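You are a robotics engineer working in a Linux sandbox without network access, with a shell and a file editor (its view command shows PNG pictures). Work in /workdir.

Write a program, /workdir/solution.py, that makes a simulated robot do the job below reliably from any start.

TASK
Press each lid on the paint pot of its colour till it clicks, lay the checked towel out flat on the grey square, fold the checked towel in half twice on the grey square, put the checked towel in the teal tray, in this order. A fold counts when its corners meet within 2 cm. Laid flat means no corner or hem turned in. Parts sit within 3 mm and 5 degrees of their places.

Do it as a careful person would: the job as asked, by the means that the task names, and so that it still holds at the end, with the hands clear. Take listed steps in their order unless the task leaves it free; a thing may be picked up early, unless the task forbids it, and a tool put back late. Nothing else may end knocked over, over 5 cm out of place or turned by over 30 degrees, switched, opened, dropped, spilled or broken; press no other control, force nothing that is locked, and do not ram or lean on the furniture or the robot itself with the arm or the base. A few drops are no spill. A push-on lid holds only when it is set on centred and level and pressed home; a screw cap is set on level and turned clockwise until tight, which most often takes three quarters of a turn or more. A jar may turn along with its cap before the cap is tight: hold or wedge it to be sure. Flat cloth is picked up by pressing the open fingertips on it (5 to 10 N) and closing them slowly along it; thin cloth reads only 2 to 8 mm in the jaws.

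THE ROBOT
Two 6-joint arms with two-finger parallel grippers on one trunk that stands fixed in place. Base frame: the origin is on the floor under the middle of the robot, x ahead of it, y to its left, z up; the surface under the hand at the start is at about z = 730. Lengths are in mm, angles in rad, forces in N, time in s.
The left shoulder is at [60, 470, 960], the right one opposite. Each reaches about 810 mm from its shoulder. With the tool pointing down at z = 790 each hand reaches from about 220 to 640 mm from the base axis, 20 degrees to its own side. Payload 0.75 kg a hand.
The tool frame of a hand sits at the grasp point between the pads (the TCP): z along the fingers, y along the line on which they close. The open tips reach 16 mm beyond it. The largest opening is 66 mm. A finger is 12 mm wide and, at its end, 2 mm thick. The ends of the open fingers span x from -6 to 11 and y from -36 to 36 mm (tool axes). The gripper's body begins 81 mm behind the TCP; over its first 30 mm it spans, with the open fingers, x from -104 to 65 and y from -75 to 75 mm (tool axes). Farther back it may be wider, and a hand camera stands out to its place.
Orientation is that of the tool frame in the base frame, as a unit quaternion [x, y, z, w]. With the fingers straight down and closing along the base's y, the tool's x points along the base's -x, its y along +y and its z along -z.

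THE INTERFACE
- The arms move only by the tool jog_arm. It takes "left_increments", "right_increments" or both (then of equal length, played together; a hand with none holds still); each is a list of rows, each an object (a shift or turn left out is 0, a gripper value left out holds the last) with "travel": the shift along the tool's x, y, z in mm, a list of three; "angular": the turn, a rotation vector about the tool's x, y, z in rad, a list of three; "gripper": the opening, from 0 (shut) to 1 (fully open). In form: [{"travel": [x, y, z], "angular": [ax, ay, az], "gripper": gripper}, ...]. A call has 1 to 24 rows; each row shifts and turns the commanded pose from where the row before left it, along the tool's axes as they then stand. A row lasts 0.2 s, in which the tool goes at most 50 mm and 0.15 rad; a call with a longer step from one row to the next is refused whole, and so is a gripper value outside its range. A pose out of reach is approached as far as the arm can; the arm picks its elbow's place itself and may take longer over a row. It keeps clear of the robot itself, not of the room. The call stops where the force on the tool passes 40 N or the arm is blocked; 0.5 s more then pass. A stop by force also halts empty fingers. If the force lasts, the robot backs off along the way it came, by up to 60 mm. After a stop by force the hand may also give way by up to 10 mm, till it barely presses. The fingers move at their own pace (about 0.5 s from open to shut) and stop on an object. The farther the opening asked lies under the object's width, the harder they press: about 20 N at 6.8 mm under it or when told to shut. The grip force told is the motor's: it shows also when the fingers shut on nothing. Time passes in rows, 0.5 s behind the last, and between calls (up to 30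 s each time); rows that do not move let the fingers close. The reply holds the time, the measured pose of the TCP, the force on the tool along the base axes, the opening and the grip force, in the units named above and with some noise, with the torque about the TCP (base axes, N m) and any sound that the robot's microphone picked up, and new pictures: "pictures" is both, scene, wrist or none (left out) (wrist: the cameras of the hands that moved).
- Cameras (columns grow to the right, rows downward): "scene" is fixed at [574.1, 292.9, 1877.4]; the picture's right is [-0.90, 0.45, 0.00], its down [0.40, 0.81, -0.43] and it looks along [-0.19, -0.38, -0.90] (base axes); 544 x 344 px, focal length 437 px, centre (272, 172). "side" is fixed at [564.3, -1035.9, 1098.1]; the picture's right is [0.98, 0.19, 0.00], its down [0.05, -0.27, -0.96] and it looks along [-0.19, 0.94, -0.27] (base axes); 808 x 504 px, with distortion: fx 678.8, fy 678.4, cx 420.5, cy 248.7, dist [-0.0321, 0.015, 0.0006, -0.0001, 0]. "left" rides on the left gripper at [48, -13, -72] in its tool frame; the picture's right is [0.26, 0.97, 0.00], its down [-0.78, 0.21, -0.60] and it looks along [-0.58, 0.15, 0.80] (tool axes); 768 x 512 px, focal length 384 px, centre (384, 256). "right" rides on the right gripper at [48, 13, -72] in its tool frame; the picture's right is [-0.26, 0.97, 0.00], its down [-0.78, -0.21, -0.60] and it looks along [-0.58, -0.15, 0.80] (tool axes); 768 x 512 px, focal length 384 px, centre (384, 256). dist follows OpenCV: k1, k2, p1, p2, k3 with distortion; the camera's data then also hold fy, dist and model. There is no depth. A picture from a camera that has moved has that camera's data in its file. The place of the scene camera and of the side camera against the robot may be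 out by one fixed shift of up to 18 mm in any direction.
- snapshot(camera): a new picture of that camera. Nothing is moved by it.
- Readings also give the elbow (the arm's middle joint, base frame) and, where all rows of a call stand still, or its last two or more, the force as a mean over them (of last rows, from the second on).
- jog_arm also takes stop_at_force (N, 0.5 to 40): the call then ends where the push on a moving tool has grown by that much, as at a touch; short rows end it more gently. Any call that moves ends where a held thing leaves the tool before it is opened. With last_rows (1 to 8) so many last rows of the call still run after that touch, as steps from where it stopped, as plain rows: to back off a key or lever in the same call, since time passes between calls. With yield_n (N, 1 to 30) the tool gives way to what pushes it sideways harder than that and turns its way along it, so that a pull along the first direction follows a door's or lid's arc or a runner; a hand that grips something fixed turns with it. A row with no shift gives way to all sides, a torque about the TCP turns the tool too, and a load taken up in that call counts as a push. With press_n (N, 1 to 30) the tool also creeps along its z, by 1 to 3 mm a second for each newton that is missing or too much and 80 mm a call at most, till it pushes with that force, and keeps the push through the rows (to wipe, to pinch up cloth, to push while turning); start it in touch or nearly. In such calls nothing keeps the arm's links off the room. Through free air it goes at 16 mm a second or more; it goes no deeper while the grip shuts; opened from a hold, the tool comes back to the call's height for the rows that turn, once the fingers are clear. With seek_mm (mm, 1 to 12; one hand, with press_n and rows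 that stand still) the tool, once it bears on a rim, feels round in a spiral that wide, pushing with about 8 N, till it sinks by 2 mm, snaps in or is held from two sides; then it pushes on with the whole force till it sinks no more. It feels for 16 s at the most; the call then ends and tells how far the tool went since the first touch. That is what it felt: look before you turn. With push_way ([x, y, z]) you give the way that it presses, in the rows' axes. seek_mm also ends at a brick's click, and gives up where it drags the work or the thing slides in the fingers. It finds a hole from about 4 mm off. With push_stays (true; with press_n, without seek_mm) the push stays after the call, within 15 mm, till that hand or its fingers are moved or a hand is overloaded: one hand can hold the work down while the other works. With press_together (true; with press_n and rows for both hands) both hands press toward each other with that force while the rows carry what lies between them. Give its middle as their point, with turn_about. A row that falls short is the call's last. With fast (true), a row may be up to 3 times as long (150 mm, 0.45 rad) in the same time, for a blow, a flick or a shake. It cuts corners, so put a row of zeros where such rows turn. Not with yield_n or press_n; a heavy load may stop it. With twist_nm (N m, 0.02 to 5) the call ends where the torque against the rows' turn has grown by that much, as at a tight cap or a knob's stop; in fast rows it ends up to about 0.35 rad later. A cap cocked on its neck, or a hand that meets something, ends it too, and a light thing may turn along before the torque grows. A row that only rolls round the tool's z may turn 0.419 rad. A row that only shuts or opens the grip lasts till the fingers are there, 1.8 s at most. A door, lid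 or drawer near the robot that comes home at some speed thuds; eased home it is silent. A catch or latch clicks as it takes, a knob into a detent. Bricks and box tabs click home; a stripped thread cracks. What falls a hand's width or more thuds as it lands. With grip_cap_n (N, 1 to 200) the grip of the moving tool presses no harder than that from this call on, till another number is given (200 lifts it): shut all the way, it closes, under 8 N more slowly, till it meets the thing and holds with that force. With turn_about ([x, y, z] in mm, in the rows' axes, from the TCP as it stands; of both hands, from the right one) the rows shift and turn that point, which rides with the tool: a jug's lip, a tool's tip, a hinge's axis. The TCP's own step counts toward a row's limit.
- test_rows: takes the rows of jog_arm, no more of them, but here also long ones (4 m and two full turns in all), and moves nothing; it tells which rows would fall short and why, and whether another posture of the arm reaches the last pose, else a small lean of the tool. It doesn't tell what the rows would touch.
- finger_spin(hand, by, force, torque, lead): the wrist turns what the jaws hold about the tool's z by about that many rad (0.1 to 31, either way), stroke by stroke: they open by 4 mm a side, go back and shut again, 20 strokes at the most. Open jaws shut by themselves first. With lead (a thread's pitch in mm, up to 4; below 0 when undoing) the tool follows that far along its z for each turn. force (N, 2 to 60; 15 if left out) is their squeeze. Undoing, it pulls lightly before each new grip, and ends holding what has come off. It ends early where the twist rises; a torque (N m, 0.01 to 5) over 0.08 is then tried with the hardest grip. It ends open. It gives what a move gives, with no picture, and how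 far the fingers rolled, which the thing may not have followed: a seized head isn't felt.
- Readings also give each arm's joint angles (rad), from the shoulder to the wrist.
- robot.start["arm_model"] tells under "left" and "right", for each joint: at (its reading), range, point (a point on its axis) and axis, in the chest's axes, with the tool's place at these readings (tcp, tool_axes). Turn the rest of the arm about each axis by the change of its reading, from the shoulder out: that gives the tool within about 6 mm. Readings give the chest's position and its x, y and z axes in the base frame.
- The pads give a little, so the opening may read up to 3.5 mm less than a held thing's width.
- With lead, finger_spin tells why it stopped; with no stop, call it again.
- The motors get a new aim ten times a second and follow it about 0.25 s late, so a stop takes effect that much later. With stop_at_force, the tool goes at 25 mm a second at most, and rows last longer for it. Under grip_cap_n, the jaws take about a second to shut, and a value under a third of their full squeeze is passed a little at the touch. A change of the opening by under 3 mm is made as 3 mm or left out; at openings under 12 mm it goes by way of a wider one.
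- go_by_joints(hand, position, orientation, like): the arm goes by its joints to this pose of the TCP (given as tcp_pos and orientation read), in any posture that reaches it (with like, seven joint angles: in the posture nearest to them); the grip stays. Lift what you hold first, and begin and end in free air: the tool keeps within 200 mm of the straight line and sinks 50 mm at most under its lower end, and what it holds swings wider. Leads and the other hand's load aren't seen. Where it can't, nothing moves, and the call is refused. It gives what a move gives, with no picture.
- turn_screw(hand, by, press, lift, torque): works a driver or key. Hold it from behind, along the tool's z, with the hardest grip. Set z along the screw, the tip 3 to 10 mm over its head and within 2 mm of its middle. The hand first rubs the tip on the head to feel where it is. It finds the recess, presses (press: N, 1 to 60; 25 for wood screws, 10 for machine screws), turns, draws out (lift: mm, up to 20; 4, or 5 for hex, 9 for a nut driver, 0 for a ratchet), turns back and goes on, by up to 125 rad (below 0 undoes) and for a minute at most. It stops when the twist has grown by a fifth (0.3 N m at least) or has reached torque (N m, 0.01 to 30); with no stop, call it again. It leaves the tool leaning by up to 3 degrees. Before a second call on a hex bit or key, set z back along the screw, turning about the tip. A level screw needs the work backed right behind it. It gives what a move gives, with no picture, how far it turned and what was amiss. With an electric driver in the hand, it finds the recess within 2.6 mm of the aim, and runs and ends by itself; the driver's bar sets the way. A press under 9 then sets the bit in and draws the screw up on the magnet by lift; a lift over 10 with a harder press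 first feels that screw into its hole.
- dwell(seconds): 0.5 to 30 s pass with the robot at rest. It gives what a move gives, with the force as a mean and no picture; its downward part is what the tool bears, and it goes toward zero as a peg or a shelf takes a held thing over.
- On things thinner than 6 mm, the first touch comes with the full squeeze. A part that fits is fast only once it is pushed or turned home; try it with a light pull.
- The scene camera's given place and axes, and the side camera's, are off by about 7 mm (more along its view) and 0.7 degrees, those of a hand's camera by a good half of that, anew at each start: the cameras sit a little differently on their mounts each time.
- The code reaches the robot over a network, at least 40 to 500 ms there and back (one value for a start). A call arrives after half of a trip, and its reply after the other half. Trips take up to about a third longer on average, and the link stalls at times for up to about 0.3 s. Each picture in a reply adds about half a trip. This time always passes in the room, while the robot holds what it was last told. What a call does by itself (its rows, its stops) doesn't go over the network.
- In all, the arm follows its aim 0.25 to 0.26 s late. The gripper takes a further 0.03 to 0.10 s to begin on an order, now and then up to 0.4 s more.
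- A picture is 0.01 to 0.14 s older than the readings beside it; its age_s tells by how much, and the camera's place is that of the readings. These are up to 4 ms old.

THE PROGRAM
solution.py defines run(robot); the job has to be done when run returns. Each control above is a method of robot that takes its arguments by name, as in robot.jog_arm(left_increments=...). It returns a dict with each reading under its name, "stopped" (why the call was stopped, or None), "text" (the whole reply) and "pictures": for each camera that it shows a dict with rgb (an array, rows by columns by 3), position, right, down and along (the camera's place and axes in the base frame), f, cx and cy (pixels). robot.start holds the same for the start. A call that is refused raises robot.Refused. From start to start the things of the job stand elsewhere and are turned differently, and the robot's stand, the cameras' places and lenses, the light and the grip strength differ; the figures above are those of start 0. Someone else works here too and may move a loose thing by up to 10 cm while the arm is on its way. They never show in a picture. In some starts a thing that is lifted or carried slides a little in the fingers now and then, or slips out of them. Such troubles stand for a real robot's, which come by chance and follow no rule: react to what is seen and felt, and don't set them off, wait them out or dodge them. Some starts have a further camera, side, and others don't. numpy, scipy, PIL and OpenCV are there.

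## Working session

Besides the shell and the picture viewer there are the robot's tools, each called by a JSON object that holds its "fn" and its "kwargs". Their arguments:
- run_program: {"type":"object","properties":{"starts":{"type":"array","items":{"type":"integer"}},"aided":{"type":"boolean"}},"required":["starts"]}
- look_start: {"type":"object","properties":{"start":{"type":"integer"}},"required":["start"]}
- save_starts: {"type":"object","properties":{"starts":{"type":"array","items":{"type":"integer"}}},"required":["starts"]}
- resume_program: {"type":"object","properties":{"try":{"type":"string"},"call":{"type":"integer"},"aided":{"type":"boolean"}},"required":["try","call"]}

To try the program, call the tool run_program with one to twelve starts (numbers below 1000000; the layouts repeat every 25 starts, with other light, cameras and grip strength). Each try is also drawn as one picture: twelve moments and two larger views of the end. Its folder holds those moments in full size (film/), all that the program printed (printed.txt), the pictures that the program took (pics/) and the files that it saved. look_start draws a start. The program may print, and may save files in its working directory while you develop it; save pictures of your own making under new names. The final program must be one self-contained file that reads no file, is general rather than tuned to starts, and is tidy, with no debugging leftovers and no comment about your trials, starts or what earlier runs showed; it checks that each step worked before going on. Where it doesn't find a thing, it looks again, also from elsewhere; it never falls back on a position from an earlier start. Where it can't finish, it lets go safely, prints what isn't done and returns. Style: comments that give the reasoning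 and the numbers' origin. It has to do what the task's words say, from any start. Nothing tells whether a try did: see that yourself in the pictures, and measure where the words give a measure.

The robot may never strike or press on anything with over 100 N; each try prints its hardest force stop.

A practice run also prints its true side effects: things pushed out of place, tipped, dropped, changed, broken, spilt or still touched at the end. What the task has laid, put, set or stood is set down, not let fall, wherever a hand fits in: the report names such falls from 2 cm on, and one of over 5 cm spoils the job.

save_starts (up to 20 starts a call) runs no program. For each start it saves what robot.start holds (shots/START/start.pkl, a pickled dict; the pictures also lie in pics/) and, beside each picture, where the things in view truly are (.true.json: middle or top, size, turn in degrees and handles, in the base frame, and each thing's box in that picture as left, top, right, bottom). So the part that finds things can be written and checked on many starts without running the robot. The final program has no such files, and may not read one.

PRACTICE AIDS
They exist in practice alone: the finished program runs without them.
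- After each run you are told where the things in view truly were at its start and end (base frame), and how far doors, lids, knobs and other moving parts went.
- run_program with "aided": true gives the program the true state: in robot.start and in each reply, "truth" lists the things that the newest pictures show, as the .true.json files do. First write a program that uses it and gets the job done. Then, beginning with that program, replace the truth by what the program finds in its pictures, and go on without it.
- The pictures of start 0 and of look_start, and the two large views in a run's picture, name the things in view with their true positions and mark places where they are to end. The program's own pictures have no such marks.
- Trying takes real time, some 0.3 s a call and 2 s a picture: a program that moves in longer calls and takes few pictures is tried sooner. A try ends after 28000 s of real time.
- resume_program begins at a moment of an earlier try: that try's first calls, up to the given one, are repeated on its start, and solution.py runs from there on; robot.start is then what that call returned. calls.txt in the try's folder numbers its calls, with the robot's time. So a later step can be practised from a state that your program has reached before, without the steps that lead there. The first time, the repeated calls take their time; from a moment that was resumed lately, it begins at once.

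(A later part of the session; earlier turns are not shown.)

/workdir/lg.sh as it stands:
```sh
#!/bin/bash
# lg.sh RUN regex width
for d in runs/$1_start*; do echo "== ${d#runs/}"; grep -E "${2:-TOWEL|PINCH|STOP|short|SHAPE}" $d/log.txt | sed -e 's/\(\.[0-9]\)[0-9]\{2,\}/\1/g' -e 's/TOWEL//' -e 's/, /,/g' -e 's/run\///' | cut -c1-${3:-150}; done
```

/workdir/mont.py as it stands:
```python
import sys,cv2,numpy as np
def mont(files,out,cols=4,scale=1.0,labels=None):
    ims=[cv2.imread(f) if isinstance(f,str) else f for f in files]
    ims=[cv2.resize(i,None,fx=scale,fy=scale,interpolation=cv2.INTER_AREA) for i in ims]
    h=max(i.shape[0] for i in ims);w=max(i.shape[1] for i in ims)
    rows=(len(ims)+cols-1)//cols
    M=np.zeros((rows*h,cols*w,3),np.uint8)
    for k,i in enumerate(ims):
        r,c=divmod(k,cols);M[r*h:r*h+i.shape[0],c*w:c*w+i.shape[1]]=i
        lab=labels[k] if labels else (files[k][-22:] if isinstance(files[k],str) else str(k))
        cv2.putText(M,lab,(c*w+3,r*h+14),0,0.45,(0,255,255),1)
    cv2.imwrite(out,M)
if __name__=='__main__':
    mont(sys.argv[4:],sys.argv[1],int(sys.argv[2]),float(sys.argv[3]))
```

{"fn": "resume_program", "kwargs": {"try": "054_start3", "call": 259, "aided": true}}

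```text
start 3: the program ran to its end; ended at 539 s after 26 calls; force stops 0; side effects: none; picture: runs/065_start3/film.png
truly, at the start (base frame, mm): four-pot paint set middle [448.0, -371.0, 750.0], turned -88.0 degrees; blue paint lid middle [410.0, -449.0, 735.0], turned -44.0 degrees; yellow paint lid middle [282.0, -402.0, 735.0], turned 35.0 degrees; purple paint lid middle [263.0, -271.0, 735.0], turned -177.0 degrees; orange paint lid middle [469.0, -273.0, 735.0], turned -80.0 degrees; checked towel middle [346.0, -118.0, 747.0], its own corners [[270.0, 24.0, 749.0], [266.0, -66.0, 731.0], [480.0, -183.0, 731.0], [465.0, -134.0, 733.0]], 24% lying open; grey square top [480.0, 295.0, 730.0], turned -90.0 degrees; towel tray top [622.0, -160.0, 734.0], turned -90.0 degrees; teal tray middle [622.0, -160.0, 742.0], turned -90.0 degrees
truly, at the end (base frame, mm): four-pot paint set middle [448.0, -371.0, 750.0], turned -88.0 degrees; blue paint lid middle [410.0, -449.0, 735.0], turned -44.0 degrees; yellow paint lid middle [282.0, -402.0, 735.0], turned 35.0 degrees; purple paint lid middle [263.0, -271.0, 735.0], turned -177.0 degrees; orange paint lid middle [469.0, -273.0, 735.0], turned -80.0 degrees; checked towel middle [611.0, -167.0, 739.0], its own corners [[685.0, -238.0, 735.0], [687.0, -239.0, 735.0], [693.0, -241.0, 745.0], [696.0, -223.0, 756.0]], 26% lying open; grey square top [480.0, 295.0, 730.0], turned -90.0 degrees; towel tray top [622.0, -160.0, 734.0], turned -90.0 degrees; teal tray middle [622.0, -160.0, 742.0], turned -90.0 degrees; yellow t-shirt middle [447.0, 699.0, 782.0], its own corners (two of the hem, then the upper outer ends) [[544.0, 730.0, 779.0], [541.0, 666.0, 785.0], [475.0, 644.0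, 780.0], [468.0, 755.0, 780.0]], the middle of its top edge [546.0, 700.0, 777.0], 27% lying open; folded yellow t-shirt middle [465.0, 693.0, 760.0], turned -89.0 degrees; folded yellow t-shirt middle [460.0, 697.0, 740.0], turned -91.0 degrees
```

```bash
cd /workdir; for r in 063 064 065; do ./lg.sh $r 'VARI|PAIRS|PINCH|STOP|short|SHAPE|TOWEL tray'; done; python3 mont.py tmp/m2.png 3 0.55 $(for r in 063 064 065; do ls runs/${r}*/pics/*right.png | tail -1; done)
```

```text
== 063_start3
VARIANT 0
PAIRS start [2,16,18,9,11,18]
PAIRS slid [2,17,19,9,11,19]
PINCH right [189. -46.] [189.5 -17.4] 8.9 14.7
PAIRS pinched3 [8,16,29,34,41,22]
PAIRS entry [9,16,27,33,40,21]
PAIRS laid3 [8,14,30,36,42,23]
#23  tray [[457,-267,7],[458,-269,8],[457,-266,24],[464,-250,23]] 0.25 768.0 edges [ 2.4 16.3 17.5 24.4]
PAIRS tray [2,17,24,16,17,24]
== 064_start3
VARIANT 1
PAIRS start [2,16,18,9,11,18]
PAIRS slid [2,16,18,9,11,19]
PINCH right [198. -34.] [170.2 -32.8] 4.1 26.9
PAIRS pinched3 [5,14,23,20,21,22]
PAIRS entry [10,20,22,19,20,17]
PAIRS laid3 [10,23,18,18,20,14]
#23  tray [[446,-274,27],[447,-273,28],[438,-270,39],[443,-248,37]] 0.22 770.0 edges [ 1.7 14.5 22.6 28. ]
PAIRS tray [1,22,28,14,14,26]
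== 065_start3
VARIANT 2
PAIRS start [2,16,18,9,11,18]
PAIRS slid [1,17,19,9,11,19]
PINCH right [199.3 -48.3] [176.5 -23.8] 4.1 29.0
PAIRS pinched3 [4,28,41,14,18,38]
PAIRS entry [4,27,41,15,19,39]
PAIRS laid3 [4,28,41,15,19,39]
#23  tray [[455,-253,5],[457,-254,5],[463,-256,15],[466,-238,26]] 0.26 762.0 edges [ 2.2 11.8 21.3 28.1]
PAIRS tray [2,21,28,11,13,27]
```

View /workdir/tmp/m2.png

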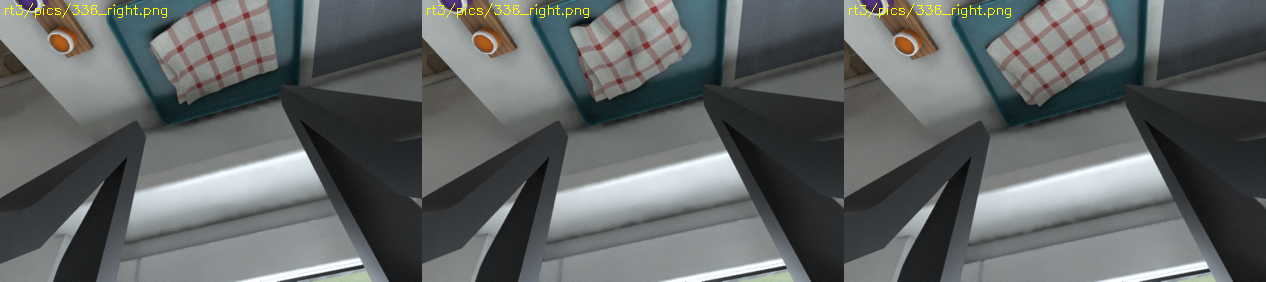

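```bash
cd /workdir && for r in 051 052 053 054 055 056; do ./lg.sh $r 'TOWEL (strip|pinched |over|hooked|fold2)|PINCH left' | sed 's/edges.*//'; done; sed -n 1,12p dev/e34.py
```

```text
== 051_start3
#1  strip [[215,15,5],[214,14,6],[221,408,3],[218,410,1]] 0.51 742.0 
PINCH left [153.3 392.8] [156.5 366.4] 4.9 19.3
#8  pinched [[214,24,5],[213,23,6],[212,396,10],[204,400,3]] 0.47 768.0 
#11  over [[215,23,2],[213,22,3],[211,68,27],[205,74,25]] 0.25 779.0 
#14  hooked [[215,23,1],[213,22,2],[209,10,13],[208,25,18]] 0.26 756.0 
#20  fold2 [[228,-67,1],[226,-68,2],[221,-84,8],[209,-97,9]] 0.27 754.0 
== 052_start3
#1  strip [[215,15,5],[214,14,6],[221,408,3],[218,410,1]] 0.51 742.0 
PINCH left [153.3 392.8] [158.1 366.4] 4.6 23.5
#8  pinched [[214,23,5],[213,22,6],[217,393,11],[206,399,5]] 0.47 767.0 
#11  over [[214,23,3],[212,21,4],[209,70,20],[202,78,17]] 0.25 780.0 
#14  hooked [[215,22,1],[213,21,2],[208,6,11],[206,21,21]] 0.26 756.0 
#26  fold2 [[203,-93,1],[202,-94,2],[194,-109,11],[193,-102,17]] 0.26 753.0 
== 053_start3
#1  strip [[215,15,5],[214,14,6],[221,408,3],[218,410,1]] 0.51 742.0 
PINCH left [153.3 392.8] [158.1 366.4] 4.6 23.5
#8  pinched [[214,23,5],[213,22,6],[217,393,11],[206,399,5]] 0.47 767.0 
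#11  over [[214,23,4],[212,21,5],[209,67,23],[201,79,14]] 0.25 779.0 
#14  hooked [[215,22,1],[213,21,2],[207,6,10],[206,21,23]] 0.26 756.0 
#21  fold2 [[233,-70,1],[231,-72,2],[225,-87,9],[226,-80,22]] 0.26 752.0 
== 054_start3
#1  strip [[215,15,5],[214,14,6],[221,408,3],[218,410,1]] 0.51 742.0 
PINCH left [153.3 392.8] [158.1 366.1] 3.5 17.2
#8  pinched [[215,20,5],[214,20,6],[220,383,23],[213,393,15]] 0.48 770.0 
#11  over [[215,20,5],[213,19,6],[213,86,21],[207,95,13]] 0.27 779.0 
#14  hooked [[215,20,3],[214,19,4],[210,20,15],[212,38,20]] 0.27 755.0 
#21  fold2 [[225,21,3],[223,20,4],[220,20,13],[223,36,14]] 0.27 752.0 
== 055_start3
#1  strip [[215,15,5],[214,14,6],[221,408,3],[218,410,1]] 0.51 742.0 
PINCH left [153.3 392.8] [157.1 366.5] 4.6 27.7
#8  pinched [[214,24,5],[213,23,6],[216,387,7],[204,405,1]] 0.47 766.0 
#11  over [[215,24,5],[213,22,6],[215,87,29],[205,100,14]] 0.26 795.0 
#14  fold2 [[215,23,3],[213,22,4],[211,19,14],[216,33,16]] 0.26 755.0 
== 056_start3
#1  strip [[215,15,5],[214,14,6],[221,408,3],[218,410,1]] 0.51 742.0 
PINCH left [153.3 395.8] [159.7 372. ] 3.2 16.9
#8  pinched [[215,15,5],[214,14,6],[209,369,50],[194,383,40]] 0.48 780.0 
#11  over [[216,15,5],[214,14,6],[201,50,51],[189,69,46]] 0.27 781.0 
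#15  fold2 [[216,14,4],[214,13,5],[208,23,11],[202,26,12]] 0.27 749.0 
def run(robot):
    rig=resumed(robot); T=Towel(rig); L,R=rig.left,rig.right; V=variant(3); T.park(R)
    C=corners(rig,'strip')[:,:2]; r,l=(C[0]+C[1])/2,(C[2]+C[3])/2; ey=unit(l-r); ex=-across(ey); b=bearing(ex)
    rpinch(T,L,l-66*ex,-ey,b); pairs(rig,'pinched'); p=L.tip[:2]-rig.corner; q=r-66*ex+34*ey
    hands(T,{L:[(*(p+f*(q-p)),z) for f,z in((0.15,80),(0.5,140),(0.8,90),(1,22))]},18,rest=2); pairs(rig,'over')
    rig.grip([L],30); T.withdraw(); pairs(rig,'hooked'); T.outline(L,T.spot(150,90),-90,220,1)
    x=q[0]; ax=tool(-90,30)
    if V==0:
        rig.move({L:[(T.spot(x,150,50),ax),(T.spot(x,140,13),ax)]},step=15,width=64); rig.move({L:(T.spot(x,-30,10),ax)},step=8); up(T,L)
    elif V==1:
        a,c=tool(-90,35),tool(90,35)
        rig.move({L:[(T.spot(x,205,50),a),(T.spot(x,200,14),a)]},step=15,width=50); rig.press(L,[{}]*4,10,push_stays=True)
```

```bash
cd /workdir && python3 - <<'E'
import json,glob,numpy as np
for s in range(25):
    T={}
    for f in glob.glob(f'shots/{s}/pics/*scene*.true.json'):
        d=json.load(open(f)); d=d if isinstance(d,list) else d.get('things',d)
        for t in d: T[t['name']]=t
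    sq=np.array(T['grey square']['top'][:2])-(250,280); tr=T['teal tray']; p=T['four-pot paint set']
    k=[k for k in tr if 'turn' in k][0]
    print(s,sq,'tray abs',tr['middle'][:2],'rel',np.array(tr['middle'][:2])-sq,tr[k],'pots',p['middle'][:2],p[k])
E
```

```text
Traceback (most recent call last):
  File "<stdin>", line 8, in <module>
IndexError: list index out of range
```

```bash
cd /workdir && python3 - <<'E'
import json,glob,numpy as np
for s in range(25):
    T={}
    for f in glob.glob(f'shots/{s}/pics/*scene*.true.json'):
        d=json.load(open(f)); d=d if isinstance(d,list) else d.get('things',d)
        for t in d: T[t['name']]=t
    sq=np.array(T['grey square']['top'][:2])-(250,280); tr=T['teal tray']; p=T['four-pot paint set']
    if s==0: print(tr)
    k=[k for k in tr if 'deg' in k or 'yaw' in k][0]
    print(s,sq,'tray abs',tr['middle'][:2],'rel',np.array(tr['middle'][:2])-sq,tr[k],'pots',p['middle'][:2],p[k])
E
```

```text
{'name': 'teal tray', 'centre': [572.0, -260.0, 742.0], 'size': [280.0, 215.0, 25.0], 'yaw': -90.0, 'tilt': 0, 'foot_top_z': [730.0, 755.0], 'box': [141, 132, 238, 242]}Traceback (most recent call last):
  File "<stdin>", line 10, in <module>
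KeyError: 'middle'
```

```bash
cd /workdir && python3 - <<'E'
import json,glob,numpy as np
for s in range(25):
    T={}
    for f in glob.glob(f'shots/{s}/pics/*scene*.true.json'):
        d=json.load(open(f)); d=d if isinstance(d,list) else d.get('things',d)
        for t in d: T[t['name']]=t
    sq=np.array(T['grey square']['top'][:2])-(250,280); tr=T['teal tray']; p=T['four-pot paint set']
    print(s,sq,'tray',tr['centre'][:2],'rel',np.array(tr['centre'][:2])-sq,tr['yaw'],'pots',p['centre'][:2],p['yaw'])
E
```

```text
0 [180. -85.] tray [572.0, -260.0] rel [ 392. -175.] -90.0 pots [411.0, -517.0] -90.0
1 [230. -85.] tray [622.0, -260.0] rel [ 392. -175.] -90.0 pots [391.0, -479.0] -90.0
2 [230. -85.] tray [588.0, -212.0] rel [ 358. -127.] -77.0 pots [375.0, -524.0] -86.0
3 [230.  15.] tray [622.0, -160.0] rel [ 392. -175.] -90.0 pots [448.0, -371.0] -88.0Traceback (most recent call last):
  File "<stdin>", line 7, in <module>
KeyError: 'teal tray'
```

```bash
cd /workdir && python3 - <<'E'
import json,glob,numpy as np
for s in range(25):
    T={}
    for f in glob.glob(f'shots/{s}/pics/*.true.json'):
        d=json.load(open(f)); d=d if isinstance(d,list) else d.get('things',d)
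        for t in d: T[t['name']]=t
    sq=np.array(T['grey square']['top'][:2])-(250,280); tr=T.get('teal tray'); p=T.get('four-pot paint set')
    print(s,sq,*(['tray',tr['centre'][:2],'rel',np.array(tr['centre'][:2])-sq,tr['yaw']] if tr else [list(T)]),*(['pots',p['centre'][:2],p['yaw']] if p else []))
E
```

```text
0 [180. -85.] tray [572.0, -260.0] rel [ 392. -175.] -90.0 pots [411.0, -517.0] -90.0
1 [230. -85.] tray [622.0, -260.0] rel [ 392. -175.] -90.0 pots [391.0, -479.0] -90.0
2 [230. -85.] tray [588.0, -212.0] rel [ 358. -127.] -77.0 pots [375.0, -524.0] -86.0
3 [230.  15.] tray [622.0, -160.0] rel [ 392. -175.] -90.0 pots [448.0, -371.0] -88.0
4 [230. -85.] ['four-pot paint set', 'blue paint lid', 'yellow paint lid', 'purple paint lid', 'orange paint lid', 'checked towel', 'grey square', 'towel tray'] pots [383.0, -519.0] -84.0
5 [230. -85.] ['four-pot paint set', 'blue paint lid', 'yellow paint lid', 'purple paint lid', 'orange paint lid', 'checked towel', 'grey square', 'towel tray'] pots [348.0, -509.0] -90.0
6 [230. -85.] ['four-pot paint set', 'blue paint lid', 'yellow paint lid', 'purple paint lid', 'orange paint lid', 'checked towel', 'grey square', 'towel tray'] pots [458.0, -522.0] -89.0
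7 [230. -85.] tray [604.0, -170.0] rel [374. -85.] -86.0 pots [353.0, -509.0] 84.0
8 [280. -35.] ['four-pot paint set', 'blue paint lid', 'yellow paint lid', 'purple paint lid', 'orange paint lid', 'checked towel', 'grey square', 'towel tray'] pots [544.0, -447.0] -88.0
9 [230. -85.] tray [600.0, -249.0] rel [ 370. -164.] -82.0 pots [422.0, -487.0] -93.0
10 [280. -35.] tray [671.0, -240.0] rel [ 391. -205.] -89.0 pots [419.0, -454.0] -86.0
11 [230. -85.] tray [620.0, -223.0] rel [ 390. -138.] -90.0 pots [382.0, -507.0] -86.0
12 [230.  15.] tray [600.0, -104.0] rel [ 370. -119.] -93.0 pots [407.0, -412.0] -93.0
13 [230.  15.] tray [611.0, -136.0] rel [ 381. -151.] -88.0 pots [421.0, -418.0] -88.0
14 [230. -85.] tray [588.0, -218.0] rel [ 358. -133.] -95.0 pots [411.0, -523.0] -87.0
15 [230. -35.] ['four-pot paint set', 'blue paint lid', 'yellow paint lid', 'purple paint lid', 'orange paint lid', 'checked towel', 'grey square', 'towel tray'] pots [424.0, -462.0] 99.0
16 [230. -85.] tray [622.0, -260.0] rel [ 392. -175.] -90.0 pots [399.0, -514.0] -94.0
17 [280. -35.] ['four-pot paint set', 'blue paint lid', 'yellow paint lid', 'purple paint lid', 'orange paint lid', 'checked towel', 'grey square', 'towel tray'] pots [442.0, -465.0] -89.0
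18 [230. -85.] tray [622.0, -260.0] rel [ 392. -175.] -90.0 pots [379.0, -505.0] -96.0
19 [230.  15.] tray [588.0, -90.0] rel [ 358. -105.] -94.0 pots [422.0, -415.0] 97.0
20 [230. -85.] tray [567.0, -189.0] rel [ 337. -104.] -86.0 pots [344.0, -529.0] -92.0
21 [280. -35.] ['four-pot paint set', 'blue paint lid', 'yellow paint lid', 'purple paint lid', 'orange paint lid', 'checked towel', 'grey square', 'towel tray'] pots [454.0, -466.0] -92.0
22 [230. -35.] tray [568.0, -135.0] rel [ 338. -100.] -83.0 pots [389.0, -471.0] -89.0
23 [280.  65.] tray [624.0, -70.0] rel [ 344. -135.] -79.0 pots [387.0, -367.0] -105.0
24 [230. -35.] tray [569.0, -151.0] rel [ 339. -116.] -90.0 pots [503.0, -464.0] -87.0
```

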